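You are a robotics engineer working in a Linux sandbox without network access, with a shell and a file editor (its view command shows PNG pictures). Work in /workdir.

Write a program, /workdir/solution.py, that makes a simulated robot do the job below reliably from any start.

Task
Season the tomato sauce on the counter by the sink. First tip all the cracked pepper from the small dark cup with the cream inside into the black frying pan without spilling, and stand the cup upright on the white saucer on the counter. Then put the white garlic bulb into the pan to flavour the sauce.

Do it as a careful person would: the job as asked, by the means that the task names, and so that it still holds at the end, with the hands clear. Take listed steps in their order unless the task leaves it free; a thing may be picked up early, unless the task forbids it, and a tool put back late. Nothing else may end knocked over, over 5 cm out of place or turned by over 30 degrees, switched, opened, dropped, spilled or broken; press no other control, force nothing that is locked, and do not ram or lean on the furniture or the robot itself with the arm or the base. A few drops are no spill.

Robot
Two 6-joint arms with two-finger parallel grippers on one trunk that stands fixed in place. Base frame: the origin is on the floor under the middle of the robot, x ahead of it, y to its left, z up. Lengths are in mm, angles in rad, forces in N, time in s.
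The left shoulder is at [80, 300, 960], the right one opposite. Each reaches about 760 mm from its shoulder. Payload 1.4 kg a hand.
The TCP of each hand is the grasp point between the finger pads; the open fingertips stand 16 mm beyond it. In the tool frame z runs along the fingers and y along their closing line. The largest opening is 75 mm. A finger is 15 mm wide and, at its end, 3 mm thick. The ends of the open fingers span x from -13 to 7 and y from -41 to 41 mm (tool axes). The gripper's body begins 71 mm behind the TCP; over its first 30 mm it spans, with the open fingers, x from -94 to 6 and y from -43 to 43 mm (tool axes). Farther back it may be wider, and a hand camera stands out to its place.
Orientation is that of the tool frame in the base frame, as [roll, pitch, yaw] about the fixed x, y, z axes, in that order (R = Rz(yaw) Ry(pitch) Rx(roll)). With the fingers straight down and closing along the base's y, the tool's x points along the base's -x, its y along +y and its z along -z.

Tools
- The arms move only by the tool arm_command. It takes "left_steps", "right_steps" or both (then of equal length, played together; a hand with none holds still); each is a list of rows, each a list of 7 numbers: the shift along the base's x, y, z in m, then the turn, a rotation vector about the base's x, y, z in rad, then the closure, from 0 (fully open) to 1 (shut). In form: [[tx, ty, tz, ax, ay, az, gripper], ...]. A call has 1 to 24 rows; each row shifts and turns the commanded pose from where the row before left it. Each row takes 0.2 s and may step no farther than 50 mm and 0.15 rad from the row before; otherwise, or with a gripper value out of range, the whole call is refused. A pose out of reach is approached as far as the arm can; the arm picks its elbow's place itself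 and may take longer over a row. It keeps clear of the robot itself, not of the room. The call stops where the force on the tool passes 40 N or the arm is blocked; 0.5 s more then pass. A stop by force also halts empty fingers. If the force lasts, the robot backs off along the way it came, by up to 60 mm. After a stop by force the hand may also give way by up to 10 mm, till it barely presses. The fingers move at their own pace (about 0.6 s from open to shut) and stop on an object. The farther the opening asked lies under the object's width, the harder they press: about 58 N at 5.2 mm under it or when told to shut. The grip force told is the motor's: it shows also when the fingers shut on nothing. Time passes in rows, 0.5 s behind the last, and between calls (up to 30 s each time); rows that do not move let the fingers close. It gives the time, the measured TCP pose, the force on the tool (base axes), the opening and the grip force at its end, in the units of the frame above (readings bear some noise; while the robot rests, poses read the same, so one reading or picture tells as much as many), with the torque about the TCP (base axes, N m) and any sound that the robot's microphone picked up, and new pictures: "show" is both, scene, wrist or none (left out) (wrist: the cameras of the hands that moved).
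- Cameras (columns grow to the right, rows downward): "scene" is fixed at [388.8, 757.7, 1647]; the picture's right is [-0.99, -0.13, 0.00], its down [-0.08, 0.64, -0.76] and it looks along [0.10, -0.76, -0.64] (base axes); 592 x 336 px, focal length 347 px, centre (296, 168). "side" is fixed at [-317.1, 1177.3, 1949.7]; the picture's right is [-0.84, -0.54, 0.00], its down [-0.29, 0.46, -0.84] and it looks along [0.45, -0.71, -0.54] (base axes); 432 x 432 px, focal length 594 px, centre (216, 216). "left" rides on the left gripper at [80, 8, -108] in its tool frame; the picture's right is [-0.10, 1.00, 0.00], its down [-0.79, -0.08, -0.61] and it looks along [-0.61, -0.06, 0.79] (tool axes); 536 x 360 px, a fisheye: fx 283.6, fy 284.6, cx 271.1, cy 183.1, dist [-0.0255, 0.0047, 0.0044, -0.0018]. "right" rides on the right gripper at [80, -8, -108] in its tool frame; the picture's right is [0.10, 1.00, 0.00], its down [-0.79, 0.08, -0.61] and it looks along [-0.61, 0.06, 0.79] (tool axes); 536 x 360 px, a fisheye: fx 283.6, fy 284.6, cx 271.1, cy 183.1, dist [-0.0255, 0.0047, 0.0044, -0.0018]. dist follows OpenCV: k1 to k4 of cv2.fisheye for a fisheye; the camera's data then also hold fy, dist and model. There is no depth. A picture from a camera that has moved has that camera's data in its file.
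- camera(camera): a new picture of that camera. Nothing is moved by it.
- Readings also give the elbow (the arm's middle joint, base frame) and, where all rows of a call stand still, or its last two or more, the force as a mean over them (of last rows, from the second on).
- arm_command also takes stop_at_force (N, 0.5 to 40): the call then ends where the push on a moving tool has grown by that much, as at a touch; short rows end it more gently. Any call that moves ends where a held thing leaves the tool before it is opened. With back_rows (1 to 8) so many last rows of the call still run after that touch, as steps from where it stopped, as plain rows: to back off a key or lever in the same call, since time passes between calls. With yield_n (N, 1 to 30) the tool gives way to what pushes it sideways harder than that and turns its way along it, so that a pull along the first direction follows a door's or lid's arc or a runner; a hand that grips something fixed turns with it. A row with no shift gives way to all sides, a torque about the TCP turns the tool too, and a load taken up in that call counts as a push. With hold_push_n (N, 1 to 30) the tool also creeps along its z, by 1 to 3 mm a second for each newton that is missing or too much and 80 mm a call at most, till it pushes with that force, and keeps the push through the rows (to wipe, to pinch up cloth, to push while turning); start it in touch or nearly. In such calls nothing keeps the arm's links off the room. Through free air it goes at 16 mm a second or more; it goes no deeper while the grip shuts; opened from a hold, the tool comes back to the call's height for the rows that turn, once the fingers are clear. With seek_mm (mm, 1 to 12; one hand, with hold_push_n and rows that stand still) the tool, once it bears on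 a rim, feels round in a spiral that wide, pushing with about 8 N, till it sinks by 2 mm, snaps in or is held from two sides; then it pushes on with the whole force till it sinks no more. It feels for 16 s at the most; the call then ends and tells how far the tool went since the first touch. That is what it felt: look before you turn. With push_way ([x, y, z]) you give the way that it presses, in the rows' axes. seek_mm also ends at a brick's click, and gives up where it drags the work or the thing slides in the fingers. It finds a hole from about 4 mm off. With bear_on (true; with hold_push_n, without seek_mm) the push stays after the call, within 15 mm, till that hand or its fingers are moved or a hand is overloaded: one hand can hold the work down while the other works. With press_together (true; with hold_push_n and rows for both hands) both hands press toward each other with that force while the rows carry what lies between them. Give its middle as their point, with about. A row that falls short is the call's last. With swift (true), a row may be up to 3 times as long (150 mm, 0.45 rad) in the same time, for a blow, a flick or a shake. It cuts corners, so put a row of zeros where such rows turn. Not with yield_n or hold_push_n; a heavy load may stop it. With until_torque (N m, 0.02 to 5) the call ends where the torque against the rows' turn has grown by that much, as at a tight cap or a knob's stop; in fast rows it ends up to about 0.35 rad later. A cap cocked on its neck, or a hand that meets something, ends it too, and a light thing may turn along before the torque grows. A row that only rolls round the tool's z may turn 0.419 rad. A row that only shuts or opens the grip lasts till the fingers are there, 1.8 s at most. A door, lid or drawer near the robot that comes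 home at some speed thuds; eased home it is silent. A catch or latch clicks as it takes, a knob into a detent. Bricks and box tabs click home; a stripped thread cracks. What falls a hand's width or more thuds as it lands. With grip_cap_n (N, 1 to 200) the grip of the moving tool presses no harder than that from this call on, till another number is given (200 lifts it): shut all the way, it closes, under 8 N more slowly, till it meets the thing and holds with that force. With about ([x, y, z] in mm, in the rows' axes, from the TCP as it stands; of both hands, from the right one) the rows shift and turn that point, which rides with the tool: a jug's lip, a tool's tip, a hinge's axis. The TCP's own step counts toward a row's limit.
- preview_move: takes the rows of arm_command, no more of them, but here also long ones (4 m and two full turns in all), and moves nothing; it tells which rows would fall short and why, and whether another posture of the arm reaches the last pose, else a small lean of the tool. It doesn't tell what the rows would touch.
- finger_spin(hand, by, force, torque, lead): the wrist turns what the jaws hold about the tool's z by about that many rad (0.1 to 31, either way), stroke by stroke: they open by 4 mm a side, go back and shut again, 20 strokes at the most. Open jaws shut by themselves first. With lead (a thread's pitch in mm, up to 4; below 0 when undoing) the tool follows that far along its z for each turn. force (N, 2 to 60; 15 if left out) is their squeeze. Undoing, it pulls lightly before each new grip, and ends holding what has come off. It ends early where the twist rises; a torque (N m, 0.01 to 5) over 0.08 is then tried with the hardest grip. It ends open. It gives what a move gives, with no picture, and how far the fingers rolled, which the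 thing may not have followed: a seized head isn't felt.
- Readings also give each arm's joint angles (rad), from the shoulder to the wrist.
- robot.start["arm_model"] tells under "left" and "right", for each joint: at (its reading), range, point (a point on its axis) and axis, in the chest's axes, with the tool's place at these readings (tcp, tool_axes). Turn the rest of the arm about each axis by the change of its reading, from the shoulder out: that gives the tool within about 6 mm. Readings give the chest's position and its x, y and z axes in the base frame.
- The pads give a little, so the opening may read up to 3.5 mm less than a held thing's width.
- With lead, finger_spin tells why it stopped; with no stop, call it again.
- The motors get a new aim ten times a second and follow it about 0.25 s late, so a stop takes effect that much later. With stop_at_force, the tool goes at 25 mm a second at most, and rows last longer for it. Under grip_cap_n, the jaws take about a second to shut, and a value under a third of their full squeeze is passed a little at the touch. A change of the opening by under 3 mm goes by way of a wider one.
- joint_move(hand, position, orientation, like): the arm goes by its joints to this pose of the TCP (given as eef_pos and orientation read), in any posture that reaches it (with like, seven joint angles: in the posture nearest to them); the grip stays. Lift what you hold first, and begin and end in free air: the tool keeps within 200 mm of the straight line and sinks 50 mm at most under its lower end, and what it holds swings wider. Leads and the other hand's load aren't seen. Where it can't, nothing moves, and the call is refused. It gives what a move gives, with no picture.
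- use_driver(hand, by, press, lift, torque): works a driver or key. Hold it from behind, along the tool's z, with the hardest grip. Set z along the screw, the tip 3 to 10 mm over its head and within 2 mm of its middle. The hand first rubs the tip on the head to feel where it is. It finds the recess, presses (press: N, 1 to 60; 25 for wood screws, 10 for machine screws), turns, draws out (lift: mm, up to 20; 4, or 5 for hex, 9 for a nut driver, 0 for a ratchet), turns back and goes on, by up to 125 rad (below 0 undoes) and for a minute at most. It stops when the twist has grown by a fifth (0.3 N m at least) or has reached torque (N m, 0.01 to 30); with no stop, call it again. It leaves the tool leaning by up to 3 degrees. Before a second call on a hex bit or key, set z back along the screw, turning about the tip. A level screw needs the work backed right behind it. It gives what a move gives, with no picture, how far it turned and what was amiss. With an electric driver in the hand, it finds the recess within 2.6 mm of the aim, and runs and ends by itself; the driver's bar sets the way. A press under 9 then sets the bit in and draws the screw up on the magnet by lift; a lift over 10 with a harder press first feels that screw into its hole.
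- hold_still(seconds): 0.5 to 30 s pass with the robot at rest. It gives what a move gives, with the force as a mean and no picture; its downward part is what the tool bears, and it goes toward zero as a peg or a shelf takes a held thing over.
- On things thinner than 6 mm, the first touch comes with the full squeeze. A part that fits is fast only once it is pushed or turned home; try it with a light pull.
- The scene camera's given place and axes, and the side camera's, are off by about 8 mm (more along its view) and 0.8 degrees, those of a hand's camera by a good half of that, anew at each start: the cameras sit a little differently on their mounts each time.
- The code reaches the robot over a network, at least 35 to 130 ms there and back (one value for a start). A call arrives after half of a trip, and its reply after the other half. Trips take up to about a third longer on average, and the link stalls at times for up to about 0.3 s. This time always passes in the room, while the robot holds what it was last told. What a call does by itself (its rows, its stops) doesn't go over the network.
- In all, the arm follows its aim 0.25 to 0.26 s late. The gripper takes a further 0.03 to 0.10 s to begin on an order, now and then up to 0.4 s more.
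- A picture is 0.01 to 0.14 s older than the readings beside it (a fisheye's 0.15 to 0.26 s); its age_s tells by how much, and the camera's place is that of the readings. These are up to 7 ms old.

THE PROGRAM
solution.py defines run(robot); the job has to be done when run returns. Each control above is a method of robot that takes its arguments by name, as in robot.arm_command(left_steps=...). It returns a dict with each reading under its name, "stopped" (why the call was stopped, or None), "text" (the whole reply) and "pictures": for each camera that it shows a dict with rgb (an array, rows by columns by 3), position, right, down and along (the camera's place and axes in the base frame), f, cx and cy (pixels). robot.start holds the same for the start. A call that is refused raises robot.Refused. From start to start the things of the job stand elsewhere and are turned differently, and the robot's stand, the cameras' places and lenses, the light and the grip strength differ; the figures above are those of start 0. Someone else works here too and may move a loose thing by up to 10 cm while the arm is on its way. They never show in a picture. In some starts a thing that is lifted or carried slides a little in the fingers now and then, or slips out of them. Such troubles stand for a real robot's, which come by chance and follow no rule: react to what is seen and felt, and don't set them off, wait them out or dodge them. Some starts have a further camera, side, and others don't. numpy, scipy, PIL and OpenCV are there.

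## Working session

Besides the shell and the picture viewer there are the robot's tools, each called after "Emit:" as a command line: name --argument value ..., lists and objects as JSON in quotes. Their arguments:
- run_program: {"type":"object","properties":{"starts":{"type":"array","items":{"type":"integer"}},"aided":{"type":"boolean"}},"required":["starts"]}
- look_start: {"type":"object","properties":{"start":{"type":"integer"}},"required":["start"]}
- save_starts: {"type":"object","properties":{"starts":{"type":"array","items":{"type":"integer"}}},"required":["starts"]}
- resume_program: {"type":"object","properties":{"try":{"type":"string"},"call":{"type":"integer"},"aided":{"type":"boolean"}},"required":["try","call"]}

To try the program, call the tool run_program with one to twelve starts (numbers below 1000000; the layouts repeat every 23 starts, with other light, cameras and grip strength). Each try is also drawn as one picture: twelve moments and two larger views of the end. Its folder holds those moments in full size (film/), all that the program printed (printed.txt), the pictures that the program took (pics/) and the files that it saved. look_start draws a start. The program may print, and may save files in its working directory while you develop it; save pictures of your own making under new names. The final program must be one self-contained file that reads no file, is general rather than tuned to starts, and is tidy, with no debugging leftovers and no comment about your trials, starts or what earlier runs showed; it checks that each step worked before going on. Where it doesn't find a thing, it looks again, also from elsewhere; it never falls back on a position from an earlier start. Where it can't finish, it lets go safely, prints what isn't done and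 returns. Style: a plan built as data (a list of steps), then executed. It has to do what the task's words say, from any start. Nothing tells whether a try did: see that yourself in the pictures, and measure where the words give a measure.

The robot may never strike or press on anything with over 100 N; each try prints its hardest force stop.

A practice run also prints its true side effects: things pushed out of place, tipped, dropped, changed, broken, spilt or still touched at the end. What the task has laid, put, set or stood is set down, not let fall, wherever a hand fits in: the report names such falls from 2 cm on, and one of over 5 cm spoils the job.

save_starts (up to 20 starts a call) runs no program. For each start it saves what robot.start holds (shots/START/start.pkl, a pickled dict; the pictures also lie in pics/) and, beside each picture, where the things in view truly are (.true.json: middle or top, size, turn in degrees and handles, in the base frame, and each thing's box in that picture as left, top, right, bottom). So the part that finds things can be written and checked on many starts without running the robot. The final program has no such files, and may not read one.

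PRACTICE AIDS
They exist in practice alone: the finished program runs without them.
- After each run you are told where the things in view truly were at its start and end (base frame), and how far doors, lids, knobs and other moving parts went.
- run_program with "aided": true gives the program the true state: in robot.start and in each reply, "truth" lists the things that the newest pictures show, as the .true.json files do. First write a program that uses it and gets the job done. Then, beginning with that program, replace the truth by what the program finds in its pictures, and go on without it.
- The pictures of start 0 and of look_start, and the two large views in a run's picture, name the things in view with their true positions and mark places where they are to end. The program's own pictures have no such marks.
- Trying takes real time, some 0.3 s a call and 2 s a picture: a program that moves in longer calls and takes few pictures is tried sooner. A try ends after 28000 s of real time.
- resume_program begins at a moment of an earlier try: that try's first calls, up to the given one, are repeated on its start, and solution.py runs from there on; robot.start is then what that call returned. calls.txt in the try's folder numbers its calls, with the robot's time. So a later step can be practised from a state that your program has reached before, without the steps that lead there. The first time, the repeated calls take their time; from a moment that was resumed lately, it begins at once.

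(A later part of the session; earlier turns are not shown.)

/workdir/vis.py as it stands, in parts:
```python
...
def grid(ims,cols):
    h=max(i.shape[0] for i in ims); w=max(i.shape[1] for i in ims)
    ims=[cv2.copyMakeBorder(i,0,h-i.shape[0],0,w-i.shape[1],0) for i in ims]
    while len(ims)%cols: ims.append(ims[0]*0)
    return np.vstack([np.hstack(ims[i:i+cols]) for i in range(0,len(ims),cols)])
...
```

```bash
cd /workdir && sed -n 1,540p solution.py
```

```text
"""Season the sauce: tip the pepper into the pan, stand the cup on the saucer, add the garlic.

The left hand pinches the cup's wall (the cup is wider than the jaws open), the right
hand takes the garlic. Lengths are in mm and angles in rad, in the base frame.
"""
from collections import Counter, namedtuple
from contextlib import suppress
from copy import copy
from functools import partial
from itertools import product

import cv2
import numpy as np
from scipy.ndimage import map_coordinates
from scipy.optimize import least_squares
from scipy.spatial.transform import Rotation

COUNTER = 870.0
CUP_RADIUS, CUP_FOOT_RADIUS, CUP_HEIGHT, CUP_DEPTH = 38.5, 30.0, 51.0, 45.0
CUP_WALL_RADIUS, CUP_WALL_SLOPE = 34.0, 0.115
SAUCER_RADIUS, SAUCER_HEIGHT, SAUCER_WELL = 88.0, 25.0, 14.0
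PAN_RADIUS, PAN_HEIGHT, PAN_FLOOR = 154.0, 62.0, 7.0
SAUCE_RADIUS, SAUCE_LEVEL = 120.0, 14.0
GARLIC_RADIUS, GARLIC_WAIST = 27.5, 21.0
SPONGE_RADIUS, SPONGE_HEIGHT = 52.0, 32.0

FULL_GAP = 75.0
PINCH_GAP, PINCH_DEPTH = 40.0, 16.0
POUR_TILTS = np.linspace(0.1, 2.15, 14)
HOLDING_TILT, EMPTYING_TILT = 1.25, 1.92
CARRY_CLEARANCE, POUR_CLEARANCE = 45.0, 25.0

UP = np.array([0.0, 0.0, 1.0])


class Setback(Exception):
    """A step did not work; the plan may go back and try again."""


def turn(vector):
    return Rotation.from_rotvec(vector).as_matrix()


def turn_between(start, end):
    return Rotation.from_matrix(end @ start.T).as_rotvec()


def turn_onto(start, end):
    """The smallest turn that takes one unit vector to another."""
    axis = np.cross(start, end)
    size = np.linalg.norm(axis) + 1e-12
    return turn(axis / size * np.arctan2(size, start @ end))


def unit(vector):
    return vector / np.linalg.norm(vector, axis=-1, keepdims=True)


def at_height(point, height):
    """The point over `point` that lies `height` above the counter."""
    return np.array([point[0], point[1], COUNTER + height])


def apart(a, b):
    """Level distance between two points."""
    return float(np.hypot(a[0] - b[0], a[1] - b[1]))


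def ahead(heading):
    return np.array([np.cos(heading), np.sin(heading), 0.0])


def heading_of(axes):
    """The way that a hand with these tool axes faces."""
    return np.arctan2(-axes[0, 1], axes[1, 1])


def tool_axes(heading, lean, bank=0.0):
    """Fingers down, leant forward by `lean`, banked about the forward line, facing `heading`."""
    return turn(heading * UP) @ turn([bank, 0, 0]) @ turn([0, -lean, 0]) @ np.diag([-1.0, 1.0, -1.0])


# ---------------------------------------------------------------- arms

class Arm:
    """One arm: its kinematics, its last readings and the pose it is told to hold."""

    JOINT_MARGIN = 0.14
    LEAST_ELBOW_BEND = 0.7

    def __init__(self, robot, hand):
        self.robot, self.hand = robot, hand
        model = robot.start["arm_model"][hand]
        chest, chest_axes = np.array(robot.start["chest position"]), np.array(robot.start["chest axes"])
        self.zero = np.array(model["at"])
        self.pivots = np.array(model["point"]) @ chest_axes + chest
        self.joint_axes = np.array(model["axis"]) @ chest_axes
        self.zero_tcp = np.array(model["tcp"]) @ chest_axes + chest
        self.zero_axes = (np.array(model["tool_axes"]) @ chest_axes).T
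        limits = np.array(model["range"])
        self.free = limits[:, 1] > limits[:, 0]
        self.low = limits[:, 0] + self.JOINT_MARGIN * self.free
        self.high = limits[:, 1] - self.JOINT_MARGIN * self.free
        self.low[3] = self.LEAST_ELBOW_BEND
        self.read(robot.start)
        self.aim, self.aim_axes = self.tcp, self.axes
        self.closure = 0.0
        self.load = None
        self.camera_offset = None

    def read(self, reply):
        self.tcp = np.array(reply[f"{self.hand}_eef_pos"], float)
        self.axes = Rotation.from_euler("xyz", reply[f"{self.hand}_orientation"]).as_matrix()
        self.joints = np.array(reply[f"{self.hand}_joint angles"], float)
        self.gap = reply[f"{self.hand}_finger_gap"]

    def heading_to(self, point):
        return np.arctan2(point[1] - self.pivots[0, 1], point[0] - self.pivots[0, 0])

    def forward(self, joints):
        """TCP, tool axes, and a point on and the direction of each joint's axis."""
        axes, shift = np.eye(3), np.zeros(3)
        pivots, directions = [], []
        turns = turn(self.joint_axes * (joints - self.zero)[:, None])
        for pivot, direction, own in zip(self.pivots, self.joint_axes, turns):
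            pivots.append(axes @ pivot + shift)
            directions.append(axes @ direction)
            shift = shift + axes @ (pivot - own @ pivot)
            axes = axes @ own
        return axes @ self.zero_tcp + shift, axes @ self.zero_axes, np.array(pivots), np.array(directions)

    def nearest(self, tcp, axes, joints):
        """The joints, TCP and tool axes that come closest to a pose, position before orientation."""
        lever = 40.0
        joints = np.clip(joints, self.low, self.high)
        for _ in range(40):
            now, now_axes, pivots, directions = self.forward(joints)
            error = np.r_[tcp - now, lever * turn_between(now_axes, axes)]
            jacobian = np.vstack([np.cross(directions, now - pivots).T, lever * directions.T])
            for _ in range(3):
                step = np.linalg.solve(jacobian.T @ jacobian + 30.0 * np.eye(7), jacobian.T @ error)
                stuck = ((joints <= self.low) & (step < 0)) | ((joints >= self.high) & (step > 0))
                if not stuck.any():
                    break
                jacobian[:, stuck] = 0.0
            size = np.abs(step).max()
            if size < 2e-4:
                break
            joints = np.clip(joints + step * min(1.0, 0.3 / size), self.low, self.high)
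        return (joints, *self.forward(joints)[:2])

    def reaches(self, tcp, axes):
        _, got, got_axes = self.nearest(tcp, axes, self.zero)
        return np.linalg.norm(got - tcp) < 1.0 and np.linalg.norm(turn_between(got_axes, axes)) < 0.01

    def send(self, rows):
        """Play rows; raise a Setback if the arm is stopped or loses what it holds."""
        for first in range(0, len(rows), 24):
            part = np.array(rows[first:first + 24], float)
            steps = [[*(row[:3] / 1000.0).tolist(), *row[3:].tolist(), self.closure] for row in part]
            swift = bool((np.linalg.norm(part.reshape(-1, 2, 3), axis=2) > [49.0, 0.148]).any())
            reply = self.robot.arm_command(**{f"{self.hand}_steps": steps}, swift=swift)
            self.read(reply)
            for row in part:
                self.aim, self.aim_axes = self.aim + row[:3], turn(row[3:]) @ self.aim_axes
            fell_short = "out of reach" in reply["text"]
            wanted = self.aim
            if reply["stopped"] or fell_short:
                self.aim, self.aim_axes = self.tcp, self.axes
            if self.load and (self.gap < 1.5 or f"({self.hand} hand): the held thing left" in reply["text"]):
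                lost, self.load = self.load, None
                raise Setback(f"the {lost} slipped out of the fingers")
            if reply["stopped"]:
                raise Setback(f"the {self.hand} arm was stopped: {reply['stopped']}")
            if fell_short and np.linalg.norm(wanted - self.tcp) > 35.0:
                raise Setback(f"the {self.hand} arm fell short of its aim")

    def follow(self, poses, pace=38.0, turn_pace=0.14, rest=0):
        """Go through poses in rows of at most `pace` mm and `turn_pace` rad, keeping within reach."""
        rows, joints = [], self.joints
        start, start_axes = last, last_axes = self.aim, self.aim_axes
        for end, end_axes in poses:
            swing = turn_between(start_axes, end_axes)
            count = int(max(np.linalg.norm(end - start) / pace, np.linalg.norm(swing) / turn_pace)) + 1
            for share in np.arange(1, count + 1) / count:
                wanted = start + share * (end - start), turn(share * swing) @ start_axes
                before, (joints, tcp, axes) = joints, self.nearest(*wanted, joints)
                row = np.r_[tcp - last, turn_between(last_axes, axes)]
                sizes = np.r_[np.linalg.norm(row.reshape(2, 3), axis=1), np.abs(joints - before).max()]
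                pieces = 1 + int((sizes / [pace + 10.0, turn_pace + 0.05, turn_pace + 0.12]).max())
                rows += [row / pieces] * pieces
                last, last_axes = tcp, axes
            start, start_axes = end, end_axes
        self.send(rows + [np.zeros(6)] * rest)

    def go(self, tcp, axes, **how):
        self.follow([(tcp, axes)], **how)

    def shift(self, by, **how):
        self.go(self.aim + by, self.aim_axes, **how)

    def travel(self, tcp, axes, **how):
        """Go to a pose and come to rest there, coming down late so that a load clears what lies between."""
        over = self.aim + 0.8 * (tcp - self.aim)
        over[2] = max(tcp[2], min(self.aim[2], tcp[2] + 50.0))
        over_axes = turn(0.8 * turn_between(self.aim_axes, axes)) @ self.aim_axes
        self.follow([(over, over_axes), (tcp, axes)], rest=2, **how)

    def settle(self, tcp):
        """Move the aim until the soft joints have brought the tool to `tcp`, or until it rests on something."""
        for _ in range(3):
            miss = tcp - self.tcp
            size = np.linalg.norm(miss)
            if size < 3.0 or np.linalg.norm(self.aim - self.tcp) > 22.0:
                break
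            self.shift(miss * min(0.85, 10.0 / size))
        if self.aim[2] < self.tcp[2] - 15.0:
            self.shift((self.tcp[2] - 5.0 - self.aim[2]) * UP)

    def ease(self):
        """Take the aim back over the tool, so that it no longer presses sideways on anything."""
        if apart(self.aim, self.tcp) > 8.0:
            self.shift((self.tcp - self.aim) * [1.0, 1.0, 0.0])

    def rise_to(self, level, pace=20.0):
        """Go straight up until the TCP reads at least `level`."""
        for _ in range(3):
            if self.tcp[2] >= level - 3.0:
                break
            self.shift((level + 5.0 - self.tcp[2]) * UP, pace=pace)

    def lower(self, tcp, axes):
        """Bring the held thing down towards `tcp`, and on until it stops sinking."""
        self.go(tcp + 15.0 * UP, axes, pace=18.0)
        stalls = 0
        for step in range(9):
            before = self.tcp[2]
            self.shift(np.r_[0.6 * (tcp - self.tcp)[:2], -10.0])
            stalls = stalls + 1 if before - self.tcp[2] < 4.5 else 0
            if stalls >= (1 if step > 0 and self.tcp[2] < tcp[2] + 12.0 else 2):
                return
        raise Setback(f"nothing was felt under the {self.load}")

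    def set_gap(self, gap):
        """Ask for an opening; the fingers go there during the next move."""
        self.closure = float(max(0.0, 1.0 - gap / FULL_GAP))
        self.load = None

    def grip(self, gap):
        self.set_gap(gap)
        self.send([np.zeros(6)] * (2 if gap else 5))


# ---------------------------------------------------------------- seeing

# A tint is the least red value and the ranges of green and blue as shares of red.
WHITE = (95, (0.85, 1.25), (0.6, 1.3))
CREAM = (48, (0.63, 0.9), (0.33, 0.72))
IVORY = (55, (0.66, 1.015), (0.42, 1.0))
TOMATO = (55, (0.0, 0.85), (0.0, 0.55))
GREEN = (35, (1.14, 3.0), (0.6, 1.15))
WOOD = (65, (0.48, 0.7), (0.1, 0.37))

# Green and blue as shares of red on a grey surface in the kitchen's warm light.
GREY = (0.97, 0.8)

WORK_AREA = (240.0, 900.0), (-520.0, 520.0)


def balanced(rgb):
    """The picture without the camera's colour cast; its least warm parts are taken to be grey."""
    patches = cv2.resize(rgb, None, fx=0.125, fy=0.125, interpolation=cv2.INTER_AREA).reshape(-1, 3) + 1.0
    lit = patches[(patches[:, 1] >= min(25.0, np.median(patches[:, 1]))) & (patches.max(1) < 240.0)]
    gains = np.r_[1.0, GREY / np.percentile(lit[:, 1:] / lit[:, :1], 90, axis=0)]
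    unclipped = 1.0 - (rgb / 255.0) ** 10
    return np.minimum(rgb * np.clip(gains / gains[1], 0.75, 1.35) ** unclipped, 255.0).astype(np.float32)


class View:
    """A hand camera's picture, and which parts of it are clear of things known to be in the way."""

    def __init__(self, picture, tcp):
        self.picture, self.tcp = picture, tcp
        self.eye = np.array(picture["position"], float)
        self.frame = np.array([picture["right"], picture["down"], picture["along"]], float)
        self.rgb = cv2.GaussianBlur(balanced(np.asarray(picture["rgb"], np.float32)), (0, 0), 0.8)
        self.clear = np.ones(self.rgb.shape[:2], np.uint8)

    def tilted(self, tilt):
        """The same picture, had the hand leant by these angles about x and y beyond its reading."""
        other, lean = copy(self), turn([*tilt, 0.0]).T
        other.eye, other.frame = self.tcp + (self.eye - self.tcp) @ lean, self.frame @ lean
        return other

    def hide(self, solid):
        hull = cv2.convexHull(self.project(solid).astype(np.int32))
        cv2.fillConvexPoly(self.clear, hull, 0)
        cv2.polylines(self.clear, [hull], True, 0, 20)

    def project(self, points):
        lens = self.picture
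        x, y, z = np.moveaxis((points - self.eye) @ self.frame.T, -1, 0)
        aside = np.hypot(x, y) + 1e-9
        angle = np.arctan2(aside, z)
        scale = angle * np.polyval([*lens["dist"][::-1], 1.0], angle ** 2) / aside
        return np.stack([lens["cx"] + lens["f"] * x * scale, lens["cy"] + lens["fy"] * y * scale], -1)

    def shaded(self, mixes):
        return [self.rgb @ np.array(mix, np.float32) for mix in mixes]

    def tinted(self, tint):
        least, greens, blues = tint
        red, green, blue = np.moveaxis(self.rgb, -1, 0)
        return ((red > least) & (green >= greens[0] * red) & (green <= greens[1] * red)
                & (blue >= blues[0] * red) & (blue <= blues[1] * red)).astype(np.uint8)


def sample(image, pixels, order=0):
    return map_coordinates(image, [pixels[..., 1], pixels[..., 0]], order=order)


def circle(count):
    angles = np.linspace(0.0, 2 * np.pi, count, endpoint=False)
    return np.stack([np.cos(angles), np.sin(angles), 0 * angles], -1)


def cup_outline(centre, eye, ring):
    """The rounded lip: its lower edge on the near side, its top on the far side."""
    return centre + CUP_RADIUS * ring + 1.3 * (ring * unit(centre - eye)).sum(-1, keepdims=True) * UP


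def saucer_outline(centre, eye, ring):
    return centre + SAUCER_RADIUS * ring


def sauce_outline(centre, eye, ring):
    """The edge of the sauce, and the pan's rim where that hides it."""
    rim = centre + (PAN_HEIGHT - SAUCE_LEVEL) * UP
    sight = centre + SAUCE_RADIUS * ring - eye
    spoke = eye + sight * (rim - eye)[..., 2:] / sight[..., 2:] - rim
    return rim + spoke * np.minimum(1.0, (PAN_RADIUS - 3.0) / np.linalg.norm(spoke, axis=-1, keepdims=True))


def garlic_outline(centre, eye, ring):
    """The silhouette of a flattened ball."""
    sight = unit(centre - eye)
    across = unit(np.cross(sight, UP) + 1e-9)
    tall = np.sqrt(GARLIC_WAIST ** 2 + (GARLIC_RADIUS ** 2 - GARLIC_WAIST ** 2) * sight[..., 2:] ** 2)
    return centre + GARLIC_RADIUS * ring[:, :1] * across + tall * ring[:, 1:2] * np.cross(across, sight)


# Going outward across at least `share` of the outline, one of the `shades` (mixes of red, green and blue) drops by 1,
# and the `tint` shows at these `depths` inside it (shares of the way to the middle).
Looks = namedtuple("Looks", "outline radius height farthest tint shades share depths", defaults=[(0.25,)])
LOOKS = {
    "cup": Looks(cup_outline, CUP_RADIUS, CUP_HEIGHT, 700.0, CREAM, [(0.033, 0, 0), (0.12, -0.13, 0)], 0.55),
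    "saucer": Looks(saucer_outline, SAUCER_RADIUS, SAUCER_HEIGHT, 580.0, WHITE, [(0.017, 0, 0.017)], 0.45),
    "pan": Looks(sauce_outline, SAUCE_RADIUS, SAUCE_LEVEL, 680.0, TOMATO, [(0.033, 0, 0)], 0.45),
    "garlic": Looks(garlic_outline, GARLIC_RADIUS, GARLIC_WAIST, 620.0, IVORY, [(0, 0, 0.06)], 0.5,
                    depths=(0.25, 0.45, 0.65, 0.85)),
}
HEIGHT_DOUBT, TILT_DOUBT = 10.0, 0.04


def candidates(view, looks, area, count=6):
    """Guesses (centre and tilt) at which the outline has the right tint inside it and a drop in shade across it."""
    tinted, shades = view.tinted(looks.tint), view.shaded(looks.shades)
    xs, ys = np.meshgrid(*(np.arange(*span, looks.radius / 9.0) for span in area))
    grid = np.stack([xs, ys, np.full_like(xs, COUNTER + looks.height)], -1).reshape(-1, 1, 3)
    grid = grid[np.linalg.norm(grid - view.eye, axis=-1)[:, 0] < looks.farthest]
    guesses, scores, middles = [], [], []
    for nod, rise in product(np.linspace(-0.12, 0.12, 5), np.linspace(-28.0, 28.0, 5)):
        tilt = nod * unit(view.frame[0, :2])
        leant, centres = view.tilted(tilt), grid + rise * UP
        centres = centres[sample(tinted, leant.project(centres + 0.6 * looks.radius * circle(3))).any(1)]
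        edge = leant.project(looks.outline(centres, leant.eye, circle(20)))
        inner, outer = (edge + share * (edge - edge.mean(1, keepdims=True)) for share in (-0.14, 0.16))
        shown = sample(view.clear, inner) & sample(view.clear, outer)
        fitting = shown & sample(tinted, inner) & (drop(shades, inner, outer) > 1.3)
        guesses.append(np.c_[centres[:, 0], np.tile(tilt, (len(centres), 1))])
        scores.append(fitting.sum(1) / (shown.sum(1) + 4.0))
        middles.append(np.c_[edge.mean(1), np.ptp(edge, axis=1).max(1) / 2])
    guesses, scores, middles = map(np.concatenate, (guesses, scores, middles))
    for _ in range(count):
        if not (scores > 0.4).any():
            return
        middle = middles[scores.argmax()]
        near = np.linalg.norm(middles - middle, axis=1) < 0.7 * middle[2]
        yield guesses[near & (scores > scores.max() - 0.03)].mean(0)
        scores[near] = 0.0


def drop(shades, inner, outer):
    return np.max([sample(shade, inner, 1) - sample(shade, outer, 1) for shade in shades], axis=0)


def find_edges(view, shades, pixels, span):
    """Along each normal of a closed curve: the normal, where the shade drops most, by how much, and if that shows."""
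    along = unit(np.roll(pixels, -1, 0) - np.roll(pixels, 1, 0))
    normals = along[:, ::-1] * [1.0, -1.0]
    normals *= np.sign((normals * (pixels - pixels.mean(0))).sum())
    outward = normals[:, None]
    line = pixels[:, None] + np.arange(-span, span + 0.1, 0.25)[:, None] * outward
    drops = drop(shades, line - 1.5 * outward, line + 1.5 * outward) * sample(view.clear, line + 2.5 * outward)
    shown = (sample(view.clear, pixels + 3.0 * normals) & sample(view.clear, pixels - 3.0 * normals)) > 0
    return normals, line[np.arange(len(line)), drops.argmax(1)], drops.max(1), shown


def fit_outline(view, looks, guess):
    """Change centre and tilt until the outline lies on edges; also gives the share of the outline that does."""
    def drawn(at):
        leant = view.tilted(at[3:])
        return leant.project(looks.outline(at[:3], leant.eye, ring))

    def misses(at):
        return ((drawn(at) - edges) * normals).sum(1) / slack

    def doubts(at):
        return np.r_[(at[2] - COUNTER - looks.height) / HEIGHT_DOUBT, at[3:] / TILT_DOUBT]

    def misfit(at):
        return np.r_[sharp * np.arctan(misses(at)), doubts(at)]

    ring, shades = circle(60), view.shaded(looks.shades)
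    size = np.ptp(drawn(guess), axis=0).min() / 2
    slack = 0.8 + 0.015 * size
    for span in (2.0 + 0.22 * size, 2.0 + 0.1 * size, 2.0 + 0.05 * size):
        normals, edges, drops, shown = find_edges(view, shades, drawn(guess), span)
        sharp = shown & (drops > 1.0)
        guess = least_squares(misfit, guess, x_scale=[1, 1, 1, 0.01, 0.01], max_nfev=20).x
    pixels = drawn(guess)
    inside = sample(view.tinted(looks.tint), pixels + np.multiply.outer(looks.depths, pixels.mean(0) - pixels)).all(0)
    share = (sharp & inside & (np.abs(misses(guess)) < 1.5)).sum() / (shown.sum() + 8.0)
    credible = np.abs(doubts(guess)).max() < 5.0 and np.linalg.norm(guess[:3] - view.eye) < looks.farthest
    return guess, share if credible else 0.0


def find(view, name, area, possible):
    """Where the thing is, and the view with its tilt put right; None if it is not seen in the area."""
    looks = LOOKS[name]
    best, best_share = None, looks.share
    for start in candidates(view, looks, area):
        guess, share = fit_outline(view, looks, start)
        if share > best_share and possible(guess[:3]):
            best, best_share = (guess[:3], view.tilted(guess[3:])), share
    return best


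def find_sponge(view, rim):
    """The middle of the sponge's green top; None if it does not lie near the cup."""
    xs, ys = np.meshgrid(*2 * [np.arange(-260.0, 260.0, 4.0)])
    cells = rim + np.stack([xs, ys, np.full_like(xs, SPONGE_HEIGHT - CUP_HEIGHT)], -1)
    green = cv2.erode(sample(view.tinted(GREEN), view.project(cells)), np.ones((3, 3), np.uint8))
    patch = cells[green > 0]
    if len(patch) < 25 or np.ptp(patch, axis=0).max() > 3.0 * SPONGE_RADIUS:
        return None
    return (patch.min(0) + patch.max(0)) / 2


def find_wall(view, bulb):
    """The foot of the wooden wall to the right of the garlic; None if there is none near."""
    line = bulb + np.arange(0.0, 260.0, 4.0)[:, None] * [0.0, -1.0, 0.0] - GARLIC_WAIST * UP
    wooden = np.convolve(sample(view.tinted(WOOD), view.project(line)), np.ones(10), "valid") >= 9
    return line[wooden.argmax()] if wooden.any() else None


NEIGHBOURS = {"cup": ("sponge", find_sponge), "garlic": ("wall", find_wall)}


def pepper_share(view, rim):
    """How much of the cup's floor, as far as it shows, is covered with dark grains."""
    floor = rim - CUP_DEPTH * UP + (np.arange(3.0, 22.0, 1.5)[:, None, None] * circle(90)).reshape(-1, 3)
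    through = view.eye + (floor - view.eye) * (rim[2] - view.eye[2]) / (floor[0, 2] - view.eye[2])
    pixels = view.project(floor[np.linalg.norm(through - rim, axis=1) < CUP_WALL_RADIUS - 3.0])
    red = view.rgb[..., 0]
    lining = np.median(sample(red, view.project(rim + (CUP_WALL_RADIUS - 3.0) * circle(60))))
    grains = (red < 0.42 * lining) & (red < 0.94 * cv2.morphologyEx(red, cv2.MORPH_CLOSE, np.ones((7, 7), np.uint8)))
    return sample(grains.astype(np.uint8), pixels).sum() / (len(pixels) + 50.0)


# The middle of the cup's rim and the direction of its axis, in the frame of the tool that pinches it.
Hold = namedtuple("Hold", "rim axis")


def find_hold(view, tcp, axes, guess):
    """How the cup sits in the fingers, from the line between its dark wall and cream lip; None if it is not there."""
    def changed(by):
        return Hold(guess.rim + by[..., :3], turn(by[..., 3:]) @ guess.axis)

    def merit(changes):
        hold = changed(changes)
        rim, axis = (tcp + hold.rim @ axes.T)[:, None], (hold.axis @ axes.T)[:, None]
        aside = unit(np.cross(axis, view.eye - rim))
        ring = np.cos(angles) * np.cross(aside, axis) + np.sin(angles) * aside
        lip, wall = (view.project(rim + CUP_RADIUS * ring - depth * axis) for depth in (1.7, 3.3))
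        beside = view.project(rim + (CUP_RADIUS + 3.0) * ring[:, -1:] + np.linspace(-4, 2, 4)[:, None] * axis)
        step = np.clip(sample(shade, lip, 1) - sample(shade, wall, 1), 0.0, 1.5)
        return (step * (0.5 + 0.5 * sample(cream, lip, 1))).mean(1) - 0.3 * sample(cream, beside, 1).max(1)

    shade = np.log(view.rgb[..., 0] + 10.0)
    cream = cv2.GaussianBlur(view.tinted(CREAM).astype(np.float32), (0, 0), 1.0)
    angles = np.linspace(-0.7, 1.35, 24)[:, None]
    spread = np.array([10.0, 3.0, 10.0, 0.1, 0.2, 0.1])
    noise = np.random.default_rng(0).normal(size=(6000, 6))
    changes = noise * spread
    for _ in range(6):
        best = changes[np.argsort(0.01 * ((changes / spread) ** 2).sum(1) - merit(changes))[:40]]
        changes = best.mean(0) + 1.3 * noise[:1000] @ np.linalg.cholesky(np.cov(best.T) + 1e-9 * np.eye(6)).T
    return changed(best[0]) if merit(best[:1])[0] > 0.45 else None


def cup_solid(hold):
    """Points on the pinched cup in the tool frame."""
    ring = circle(16) @ turn_onto(UP, hold.axis).T
    return np.r_[hold.rim + CUP_RADIUS * ring, hold.rim - CUP_HEIGHT * hold.axis + CUP_FOOT_RADIUS * ring]


# Edges of one open finger that the hand's camera sees against the room, in the tool frame.
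FINGER_EDGES = np.array([[(-10.6, 37.5, 10.0), (-37.6, 37.5, -30.0)], [(7.0, 43.9, -10.0), (7.0, 57.5, -44.0)],
                         [(7.0, 60.2, -50.0), (7.0, 61.3, -62.0)]])


def find_camera_offset(view, axes):
    """How far the camera sits off its given place (tool frame), from where it sees the open fingers; None if unclear."""
    ends = view.tcp + np.r_[FINGER_EDGES, FINGER_EDGES * [1, -1, 1]] @ axes.T
    points = np.linspace(ends[:, 0], ends[:, 1], 8, axis=1)
    shades = np.log(np.moveaxis(view.rgb[..., :2], -1, 0) + 10.0)
    box = np.array(list(product(np.linspace(-1.0, 1.0, 17), repeat=3))) * [1.0, 1.0, 1.7] @ view.frame
    offset = np.zeros(3)
    for span in (14.0, 2.0):
        offsets = offset + span * box
        pixels = view.project(points - offsets[:, None, None])
        across = 1.5 * unit(np.gradient(pixels, axis=-2))[..., ::-1] * [1.0, -1.0]
        steps = [sample(shade, pixels + across, 1) - sample(shade, pixels - across, 1) for shade in shades]
        merits = np.sqrt(np.minimum(np.abs(steps).max(0), 0.6)).mean((1, 2))
        offset = offsets[merits.argmax()]
    return offset @ axes if merits.max() > 0.52 else None


def finger_solids(gap):
```

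```bash
cd /workdir && sed -n 540,1052p solution.py
```

```text
def finger_solids(gap):
    """Corners of the two fingers in the tool frame."""
    sections = (16, (-13, 7), 3), (-28, (-32, 7), 14), (-71, (-94, 7), 23)
    corners = np.array([(x, gap / 2 + y, z) for z, xs, thick in sections for x in xs for y in (0, thick)], float)
    return [corners, corners * [1, -1, 1]]


# ---------------------------------------------------------------- choosing poses

def hand_spheres(gap):
    """The fingers, gripper body, wrist and hand camera as spheres (x, y, z, radius) in the tool frame."""
    half = gap / 2
    finger = [(3, half, 12, 4), (-9, half, 12, 4), (1, half + 3, -8, 6), (-14, half + 3, -8, 6),
              (-1, half + 7, -28, 8), (-24, half + 7, -28, 8), (-4, half + 12, -55, 11),
              (-40, half + 12, -55, 11), (-84, half + 12, -62, 11), (-84, 33, -90, 11), (-4, 33, -90, 11)]
    body = [(-44, 0, -130, 35), (-44, 0, -180, 38), (-105, 0, -170, 38), (-44, 0, -240, 45),
            (20, 0, -128, 9), (45, 0, -124, 9), (66, 0, -120, 9), (87, 0, -117, 22)]
    return np.array(finger + [(x, -y, z, r) for x, y, z, r in finger] + body, float)


def off_disc(points, centre, radius, height):
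    """Distance of points from an upright cylinder that stands on the counter."""
    out = np.hypot(*(points - centre)[:, :2].T) - radius
    over = points[:, 2] - COUNTER - height
    return np.hypot(np.maximum(out, 0), np.maximum(over, 0)) + np.minimum(np.maximum(out, over), 0)


def off_pan(points, centre, inside):
    """Distance of points from the pan; for a hand that works inside it, from its sloping wall."""
    if not inside:
        return off_disc(points, centre, PAN_RADIUS, PAN_HEIGHT)
    out = np.hypot(*(points - centre)[:, :2].T)
    slope = unit(np.array([PAN_RADIUS - SAUCE_RADIUS, PAN_HEIGHT - PAN_FLOOR]))
    inward = (SAUCE_RADIUS - out) * slope[1] + (points[:, 2] - COUNTER - PAN_FLOOR) * slope[0]
    return np.maximum(off_disc(points, centre, PAN_RADIUS, PAN_HEIGHT), inward)


def clearance(tcp, axes, gap, places):
    """How far the hand stays from the things around it, and its camera from the counter."""
    spheres = hand_spheres(gap)
    points, radii = tcp + spheres[:, :3] @ axes.T, spheres[:, 3]
    distances = {
        "pan": lambda place: off_pan(points, place, apart(tcp, place) < SAUCE_RADIUS),
        "saucer": lambda place: off_disc(points, place, SAUCER_RADIUS, SAUCER_HEIGHT),
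        "sponge": lambda place: off_disc(points, place, SPONGE_RADIUS, SPONGE_HEIGHT),
        "cup": lambda place: off_disc(points, place, CUP_RADIUS, place[2] - COUNTER),
        "wall": lambda place: points[:, 1] - place[1] - 4.0,
    }
    gaps = [(distances[name](place) - radii).min() for name, place in places.items() if name in distances]
    return min(gaps + [points[-1, 2] - radii[-1] - COUNTER])


# A pose to work in, the pose above it from which to look first, and how little it is liked.
Reach = namedtuple("Reach", "tcp axes hover hover_axes cost")


def best_reach(arm, options, gap, places):
    """The option that the arm can take with the most room, less its own cost."""
    def merit(pair):
        room, option = pair
        return min(room, 20.0) + 3.0 * min(room, 6.0) - option.cost

    rooms = [(clearance(option.tcp, option.axes, gap, places), option) for option in options]
    for room, option in sorted(rooms, key=merit, reverse=True):
        if room > -12.0 and arm.reaches(option.tcp, option.axes) and arm.reaches(option.hover, option.hover_axes):
            return option
    raise Setback(f"the {arm.hand} hand cannot reach there")


def cup_pinches(arm, rim):
    """Pinches on the left side of the cup's wall, the pads lying along its slope."""
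    for swing in np.arange(-0.75, 0.76, 0.15):
        heading = arm.heading_to(rim) + swing
        tcp = rim + CUP_WALL_RADIUS * ahead(heading + np.pi / 2) + 4.0 * ahead(heading) - PINCH_DEPTH * UP
        hover = tcp + 75.0 * UP - 35.0 * ahead(heading)
        for lean in np.arange(0.62, 1.2, 0.04):
            cost = 8.0 * abs(swing) + 20.0 * abs(lean - 0.78)
            axes = tool_axes(heading, lean, -CUP_WALL_SLOPE)
            yield Reach(tcp, axes, hover, axes, cost)


def upright_axes(hold, heading):
    """The tool axes that keep the pinched cup upright while the fingers face `heading`."""
    axes = tool_axes(0.0, 0.78)
    axes = turn_onto(axes @ hold.axis, UP) @ axes
    return turn((heading - heading_of(axes)) * UP) @ axes


def cup_stands(hold, arm, saucer):
    """Ways to stand the cup in the saucer's well, a little short because the hand creeps on at the touch."""
    outward = arm.heading_to(saucer)
    rim = saucer + (SAUCER_WELL - SAUCER_HEIGHT + CUP_HEIGHT) * UP - 5.0 * ahead(outward)
    for swing in np.arange(-0.6, 0.61, 0.15):
        for tilt in np.arange(-0.3, 0.31, 0.1):
            axes = turn(tilt * ahead(outward + np.pi / 2)) @ upright_axes(hold, outward + swing)
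            tcp = rim - axes @ hold.rim
            yield Reach(tcp, axes, tcp + 50.0 * UP - 25.0 * ahead(outward), axes, 8.0 * abs(swing) + 100.0 * abs(tilt))


def peering_pose(arm, place, distance):
    """A pose from which the hand's camera looks down on a place, as steeply as the arm allows."""
    def pose(lean):
        axes = tool_axes(heading_of(arm.aim_axes), lean)
        return place - axes @ [15.0, 0.0, distance], axes

    return pose(0.06 + next((lean for lean in np.arange(0.1, 0.7, 0.04) if arm.reaches(*pose(lean))), 0.7))


def garlic_grasps(wall, arm, bulb):
    """Grasps round the bulb's waist; beside the pan or the wall, only a turned or banked hand has room."""
    outward = arm.heading_to(bulb)
    hover = bulb + 75.0 * UP - 25.0 * ahead(outward)
    if wall is not None:
        hover[1] = max(hover[1], wall[1] + 95.0)
    for swing, lean, bank in product(np.arange(-1.8, 1.21, 0.15), np.arange(0.1, 0.95, 0.07), np.arange(-2, 3) * 0.12):
        axes = tool_axes(outward + swing, lean, bank)
        tcp = bulb + UP + axes @ [2.0, 0.0, -30.0 * abs(bank)]
        hover_axes = tool_axes(outward + np.clip(swing, -0.15, 0.3), max(lean, 0.45))
        yield Reach(tcp, axes, hover, hover_axes, 7.0 * abs(swing) + 15.0 * abs(lean - 0.42) + 35.0 * abs(bank))


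def garlic_rests(arm, pan):
    """Ways to set the bulb down in the sauce, on this side of the pepper in its middle."""
    outward = arm.heading_to(pan)
    picked_lean = np.arccos(-arm.axes[2, 2])
    picked_swing = np.clip(heading_of(arm.axes) - outward, -0.6, 0.3)
    for short in (0.0, 15.0, 30.0, 45.0, 60.0, 75.0):
        tcp = at_height(pan, PAN_FLOOR + GARLIC_WAIST) - short * ahead(outward)
        hover = tcp + 92.0 * UP - 25.0 * ahead(outward)
        for swing, lean in product((picked_swing, 0.0), np.arange(0.1, 0.95, 0.05)):
            axes = tool_axes(outward + swing, lean)
            cost = 0.2 * abs(short - 45.0) + 10.0 * abs(lean - picked_lean) + 3.0 * abs(swing - picked_swing)
            yield Reach(tcp, axes, hover, axes, cost)


def pouring_path(arm, hold, pan):
    """Poses that tip the cup away from the pinch, from upright to past level, its lip over the pan's middle."""
    spheres = hand_spheres(arm.gap)
    away = np.array([0.0, -1.0, 0.0])
    # The loaded hand falls short of its aim and hangs below it, the more so the higher the pan appears to its camera.
    target = pan + 12.0 * ahead(arm.heading_to(pan))
    brim = COUNTER + PAN_HEIGHT + 24.0 + 2.6 * np.clip(pan[2] - COUNTER - SAUCE_LEVEL, -4.0, 12.0)

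    def posture(free):
        joints = arm.zero.copy()
        joints[arm.free] = free
        return arm.forward(joints)

    def misfit(free, tilt, before, stiffness):
        floor = brim + np.interp(tilt, [0.4, HOLDING_TILT], [CARRY_CLEARANCE, POUR_CLEARANCE])
        tcp, axes, pivots, _ = posture(free)
        rim, axis = tcp + axes @ hold.rim, axes @ hold.axis
        downhill = unit(axis[2] * axis - UP + 0.02 * axes @ away)
        lip = rim + CUP_RADIUS * downhill
        heel = rim - CUP_HEIGHT * axis + CUP_FOOT_RADIUS * downhill
        lows = np.r_[tcp[2] + spheres[:, :3] @ axes[2] - spheres[:, 3], pivots[4:, 2] - 40.0, lip[2], heel[2]]
        return np.r_[600.0 * (np.arccos(np.clip(axis[2], -1, 1)) - tilt),
                     (0.1 + 0.6 * min(1.0, tilt / 0.9) ** 2) * (lip - target)[:2],
                     0.25 * (lip[2] - floor),
                     3.0 * np.minimum(lows - floor, 0.0),
                     25.0 * (axes.T @ downhill - away),
                     stiffness * (free - before)]

    bounds = arm.low[arm.free], arm.high[arm.free]
    free = np.array([-arm.heading_to(pan) - 0.1, 0.8, 1.7, -1.2, 0.9, -1.8])
    path = []
    for tilt in POUR_TILTS[::-1]:
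        free = least_squares(misfit, free, bounds=bounds, args=(tilt, free, 40.0 if path else 3.0), max_nfev=40).x
        path.append(posture(free)[:2])
    return path[::-1]


# ---------------------------------------------------------------- the job

SAG = 12.0 * UP

# The pace through free air once the cup is empty.
BRISK = {"pace": 65.0, "turn_pace": 0.24}

# The TCP's height from which a hand with this load passes over everything on the counter.
SAFE_LEVEL = {None: COUNTER + 125.0, "garlic": COUNTER + 130.0, "cup": COUNTER + 150.0}

# Poses from which a hand's camera overlooks the counter: TCP, heading and lean.
LOOKOUTS = {
    "left": [((340, 250, 1090), -0.2, 0.45), ((470, 180, 1090), -0.2, 0.65),
             ((300, 300, 1060), 0.15, 0.2), ((460, 320, 1080), 0.15, 0.6), ((350, 110, 1080), -0.5, 0.25)],
    "right": [((330, -220, 1090), 0.15, 0.55), ((440, -150, 1100), 0.25, 0.6),
              ((300, -210, 1060), 0.0, 0.2), ((440, -200, 1090), -0.15, 0.45)],
}

PEPPER_IN = "the pepper is in the pan"
CUP_STOOD = "the cup stands on the saucer"
GARLIC_IN = "the garlic is in the pan"
GOALS = PEPPER_IN, CUP_STOOD, GARLIC_IN
CUP_HELD, GARLIC_HELD = "the cup is held", "the garlic is held"
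SAUCER_FOUND, PAN_FOUND = "the saucer is found", "the pan is found"


class Job:
    """What is known of the room, what is done, and the steps that the plan is made of."""

    def __init__(self, robot):
        self.robot = robot
        self.arms = {hand: Arm(robot, hand) for hand in ("left", "right")}
        self.left, self.right = self.arms["left"], self.arms["right"]
        self.places = {}
        self.times_missed = Counter()
        self.picked_at = {}
        self.expected_at = {}
        self.hold = None
        self.done = set()

    def facts(self):
        held = {f"the {arm.load} is held" for arm in self.arms.values() if arm.load}
        return self.done | held | {f"the {name} is found" for name in self.places}

    def view(self, arm):
        """A new picture from the hand's camera; it also shows whether the cup has slid in the fingers."""
        view = View(self.robot.camera(camera=arm.hand)["pictures"][arm.hand], arm.tcp)
        if arm.camera_offset is None and arm.gap > FULL_GAP - 1.0:
            arm.camera_offset = find_camera_offset(view, arm.axes)
        if arm.camera_offset is not None:
            view.eye = view.eye + arm.axes @ arm.camera_offset
        solids = finger_solids(arm.gap)
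        if arm.load == "cup":
            self.hold = find_hold(view, arm.tcp, arm.axes, self.hold) or self.hold
            solids.append(cup_solid(self.hold))
        for solid in solids:
            view.hide(arm.tcp + solid @ arm.axes.T)
        if arm.load == "garlic":
            view.hide(garlic_outline(arm.tcp, view.eye, circle(16)))
        return view

    def possible(self, name, place):
        """A thing stays near where it was last seen, and the garlic is not a part of the crockery."""
        if name in self.places and apart(place, self.places[name]) > 160.0:
            return False
        crockery = [other for other in ("cup", "saucer") if other in self.places and name == "garlic"]
        return all(apart(place, self.places[other]) > LOOKS[other].radius + GARLIC_RADIUS for other in crockery)

    def note(self, view, name):
        """Remember where the thing and its neighbour are; gives the view put right by the thing, if that is seen."""
        area = np.add.outer(self.places[name][:2], [-140.0, 140.0]) if name in self.places else WORK_AREA
        found = find(view, name, area, partial(self.possible, name))
        if found is None:
            return None
        self.places[name], view = found
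        if name == "cup":
            view.hide(cup_solid(Hold(self.places[name], UP)))
        if name in NEIGHBOURS:
            neighbour, finder = NEIGHBOURS[name]
            beside = finder(view, self.places[name])
            if beside is not None:
                self.places[neighbour] = beside
        return view

    def expect(self, arm, name):
        if not self.note(self.view(arm), name):
            del self.places[name]
            self.times_missed[name] += 1
            raise Setback(f"the {name} is not seen where it was expected")

    def confirm(self, arm, name, slack):
        """Go on only if a new look, or the last attempt's, agrees on where the thing is."""
        earlier = self.expected_at.get(name)
        expected = self.expected_at[name] = self.places[name]
        if earlier is None or apart(earlier, expected) > slack:
            if not self.note(self.view(arm), name) or apart(self.places[name], expected) > slack:
                raise Setback(f"the {name} is not seen under the {arm.load}")

    def to_lookout(self, arm, index=0, **how):
        lookouts = LOOKOUTS[arm.hand]
        tcp, heading, lean = lookouts[index % len(lookouts)]
        if np.linalg.norm(arm.aim - tcp) > 5.0:
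            arm.rise_to(SAFE_LEVEL[arm.load], pace=35.0)
            arm.go(np.array(tcp, float), tool_axes(heading, lean), **how)

    def locate(self, hand, *names):
        """Find things afresh: from this hand's lookouts, then from those of the other hand if it is empty."""
        missing = list(names)
        first = sum(self.times_missed[name] for name in names)
        for name in names:
            self.places.pop(name, None)
        helpers = [arm for arm in self.arms.values() if arm.hand != hand and arm.closure < 1.0]
        for arm in [self.arms[hand], *helpers]:
            for index in range(len(LOOKOUTS[arm.hand])):
                self.to_lookout(arm, first + index, rest=2)
                view = self.view(arm)
                for name in missing:
                    view = self.note(view, name) or view
                missing = [name for name in missing if name not in self.places]
                if not missing:
                    break
            self.to_lookout(arm, rest=2)
            if not missing:
                return
        raise Setback(f"the {' and the '.join(missing)} cannot be found")

    def hover(self, arm, name, options, gap, **how):
        """Hover by the thing until it is seen where it was expected; gives the way down to it."""
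        level = COUNTER + LOOKS[name].height
        for _ in range(4):
            expected = np.r_[self.places[name][:2], max(self.places[name][2], level)]
            around = {other: place for other, place in self.places.items() if other != (arm.load or name)}
            reach = best_reach(arm, options(arm, expected), gap, around)
            arm.travel(reach.hover, reach.hover_axes, **how)
            self.expect(arm, name)
            moved = self.places[name] - expected
            if apart(self.places[name], expected) < 25.0 and abs(self.places[name][2] - level) < 38.0:
                return reach._replace(tcp=reach.tcp + moved, hover=reach.hover + moved)
            # The joints read differently after a rise than after a descent, so every look follows a descent.
            arm.shift(45.0 * UP - 30.0 * ahead(arm.heading_to(arm.tcp)))
        raise Setback(f"the {name} is not seen twice in one place")

    def take(self, arm, name, options, gap, widths):
        """Close the fingers on the thing and make sure by their opening that they have it."""
        arm.set_gap(gap)
        reach = self.picked_at[name] = self.hover(arm, name, options, gap)
        above = reach.tcp + 45.0 * UP + 0.15 * (reach.hover - reach.tcp) * [1.0, 1.0, 0.0]
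        arm.follow([(stop, reach.axes) for stop in (arm.aim, above, reach.tcp)], pace=15.0)
        arm.settle(reach.tcp)
        seen_too_low = max(0.0, COUNTER + LOOKS[name].height - self.places[name][2])
        if apart(arm.tcp, reach.tcp) > 12.0 or arm.tcp[2] > reach.tcp[2] + 12.0 + seen_too_low:
            raise Setback(f"the fingers do not get down to the {name}")
        arm.grip(0.0)
        if not widths[0] < arm.gap < widths[1]:
            raise Setback(f"the fingers missed the {name}")

    def lift(self, arm, hanging, pace):
        """Raise a load that hangs so far below the TCP until it clears the pan's rim."""
        arm.ease()
        height = PAN_HEIGHT + CARRY_CLEARANCE + hanging
        back = -30.0 * ahead(arm.heading_to(arm.tcp))
        stops = arm.aim + 35.0 * UP, at_height(arm.aim + back, height) + SAG
        arm.follow([(stop, arm.aim_axes) for stop in stops], pace=pace)
        arm.rise_to(COUNTER + height)

    def let_go(self, arm, reach):
        name, place = arm.load, arm.tcp
        self.places[name] = place + arm.axes @ self.hold.rim if name == "cup" else place
        arm.grip(arm.gap + 25.0)
        arm.go(arm.tcp + 65.0 * UP - 10.0 * ahead(arm.heading_to(place)), reach.axes, pace=28.0)

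    def pinch_depth(self):
        """Look how far the TCP lies below the rim of the pinched cup."""
        self.view(self.left)
        return self.hold.rim @ self.hold.axis

    def pick_cup(self):
        arm = self.left
        self.take(arm, "cup", cup_pinches, PINCH_GAP, (2.0, 22.0))
        arm.load = "cup"
        self.hold = Hold(arm.axes.T @ (self.places["cup"] - arm.tcp), arm.axes.T @ UP)
        depth = self.pinch_depth()
        if depth < 3.0:
            arm.load = None
            raise Setback("the fingers have only the cup's lip")
        self.lift(arm, CUP_HEIGHT - depth, pace=18.0)
        if self.pinch_depth() < 0.0:
            self.put_back("left")
            raise Setback("the cup slid down to the fingertips")

    def bring_cup(self):
        """Carry the cup to the pan's edge, where the hand's camera sees the sauce past it."""
        arm, pan = self.left, self.places["pan"]
        heading = arm.heading_to(pan)
        arm.travel(at_height(pan, 160.0) - 150.0 * ahead(heading), upright_axes(self.hold, heading))
        self.confirm(arm, "pan", 40.0)

    def pour(self):
        """Tip the cup past level over the sauce, and most of the way back."""
        arm = self.left
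        path = pouring_path(arm, self.hold, self.places["pan"])
        brink = int(np.searchsorted(POUR_TILTS, HOLDING_TILT))
        arm.follow(path[:brink], pace=25.0)
        arm.follow(path[brink:], pace=20.0, turn_pace=0.07, rest=3)
        if np.arccos((arm.axes @ self.hold.axis)[2]) < EMPTYING_TILT:
            arm.follow(path[-2::-1])
            raise Setback("the cup did not tip far enough")
        self.done.add(PEPPER_IN)
        arm.follow([path[brink + 1], path[brink - 3]], **BRISK)

    def stand_cup(self):
        arm = self.left
        reach = self.hover(arm, "saucer", partial(cup_stands, self.hold), PINCH_GAP, **BRISK)
        arm.lower(reach.tcp, reach.axes)
        self.confirm(arm, "saucer", 25.0)
        self.let_go(arm, reach)

    def check_cup(self):
        """Look into the cup from above: it has to be empty and upright near the saucer's middle."""
        arm = self.left
        arm.set_gap(FULL_GAP)
        for distance in (80.0, 115.0):
            arm.go(*peering_pose(arm, self.places["cup"], distance), rest=2, **BRISK)
            view = self.note(self.view(arm), "cup")
            if view and pepper_share(view, self.places["cup"]) > 0.1:
                self.done.discard(PEPPER_IN)
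                raise Setback("some pepper is left in the cup")
            if view and self.note(view, "saucer"):
                break
        else:
            self.locate("left", "cup", "saucer")
        if apart(self.places["cup"], self.places["saucer"]) > 25.0:
            raise Setback("the cup stands off the saucer's middle")
        self.done.add(CUP_STOOD)

    def grasp_garlic(self):
        """Have the bulb ready in the fingers; it stays on the counter until its turn comes."""
        self.take(self.right, "garlic", partial(garlic_grasps, self.places.get("wall")), FULL_GAP, (35.0, 68.0))
        self.right.ease()

    def lift_garlic(self):
        self.right.load = "garlic"
        self.lift(self.right, GARLIC_WAIST, pace=30.0)

    def add_garlic(self):
        arm = self.right
        reach = self.hover(arm, "pan", garlic_rests, FULL_GAP, **BRISK)
        arm.lower(reach.tcp, reach.axes)
        self.let_go(arm, reach)

    def check_garlic(self):
        """Look at the bulb and the pan together, from just above them or else from farther off."""
        arm = self.right
        arm.go(*peering_pose(arm, self.places["garlic"], 110.0), rest=1, **BRISK)
        view = self.note(self.view(arm), "pan")
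        if not (view and self.note(view, "garlic")):
            self.locate("right", "pan", "garlic")
        if apart(self.places["garlic"], self.places["pan"]) > SAUCE_RADIUS:
            raise Setback("the garlic does not lie in the sauce")
        self.done.add(GARLIC_IN)

    def clear(self, hand):
        self.to_lookout(self.arms[hand], **BRISK)

    def regroup(self):
        """After a setback: open any fingers that carry nothing and come straight up."""
        for arm in self.arms.values():
            with suppress(Setback):
                if not arm.load and arm.closure == 1.0:
                    arm.grip(arm.gap + 25.0)
                arm.ease()
                arm.rise_to(SAFE_LEVEL[arm.load])
            if not arm.load:
                arm.set_gap(FULL_GAP)

    def put_back(self, hand):
        """Set whatever the hand still holds down where it was picked up."""
        arm = self.arms[hand]
        if arm.load:
            reach = self.picked_at[arm.load]
            if arm.load == "cup":
                reach = reach._replace(tcp=self.places["cup"] - reach.axes @ self.hold.rim)
            arm.travel(reach.hover, reach.axes)
            arm.lower(reach.tcp, reach.axes)
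            self.let_go(arm, reach)


# ---------------------------------------------------------------- the plan

# A step is skipped while any fact in `unless` holds, so after a setback the plan can be run again from its top.
Step = namedtuple("Step", "name action arguments unless")

PLAN = [
    Step("find the cup and the saucer", Job.locate, ("left", "cup", "saucer"), {CUP_HELD, CUP_STOOD}),
    Step("find the pan and the garlic", Job.locate, ("right", "pan", "garlic"), {GARLIC_HELD, GARLIC_IN}),
    Step("take hold of the garlic", Job.grasp_garlic, (), {GARLIC_HELD, GARLIC_IN}),
    Step("pick up the cup", Job.pick_cup, (), {CUP_HELD, CUP_STOOD}),
    Step("bring the cup to the pan", Job.bring_cup, (), {PEPPER_IN}),
    Step("tip the pepper into the pan", Job.pour, (), {PEPPER_IN}),
    Step("find the saucer again", Job.locate, ("left", "saucer"), {SAUCER_FOUND, CUP_STOOD}),
    Step("stand the cup on the saucer", Job.stand_cup, (), {CUP_STOOD}),
    Step("check the cup", Job.check_cup, (), {CUP_STOOD}),
    Step("lift the garlic", Job.lift_garlic, (), {GARLIC_HELD, GARLIC_IN}),
    Step("find the pan again", Job.locate, ("right", "pan"), {PAN_FOUND, GARLIC_IN}),
    Step("put the garlic into the pan", Job.add_garlic, (), {GARLIC_IN}),
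    Step("check the garlic", Job.check_garlic, (), {GARLIC_IN}),
    Step("take the right hand clear", Job.clear, ("right",), set()),
    Step("take the left hand clear", Job.clear, ("left",), set()),
]

WAY_OUT = [
    Step("put the cup back", Job.put_back, ("left",), set()),
    Step("take the left hand clear", Job.clear, ("left",), set()),
    Step("put the garlic back", Job.put_back, ("right",), set()),
    Step("take the right hand clear", Job.clear, ("right",), set()),
]

ATTEMPTS = 8


def execute(job, steps):
    """Take the steps in order; tells whether all of them worked."""
    for step in steps:
        if step.unless & job.facts():
            continue
        try:
            step.action(job, *step.arguments)
        except (Setback, job.robot.Refused) as trouble:
            print(f"Could not {step.name}: {trouble}.")
            job.regroup()
            return False
    return True


def run(robot):
    job = Job(robot)
    if not any(execute(job, PLAN) for _ in range(ATTEMPTS)):
        for step in WAY_OUT:
            execute(job, [step])
    for goal in GOALS:
        print(f"{'Done' if goal in job.done else 'NOT done'}: {goal}.")
```

```bash
cd /workdir && cat > zoomcups.py <<'EOF'
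import sys,glob,cv2
from vis import grid
ims=[]
for r in sorted(glob.glob(f'runs/{sys.argv[1]}_*')):
    if len(sys.argv)>2 and r.split('start')[1] not in sys.argv[2:]: continue
    f=sorted(glob.glob(f'{r}/pics/*_left.png'))[-1]
    im=cv2.imread(f)[0:145,150:400]
    im=cv2.resize(im,None,fx=2.6,fy=2.6,interpolation=cv2.INTER_CUBIC)
    cv2.putText(im,r[9:],(5,365),0,0.7,(0,255,255),2); ims.append(im)
cv2.imwrite('v/c.png',grid(ims,3))
EOF
python zoomcups.py 042 163 164 165 166 169 170 171 178 161
```

```text
(no output)
```

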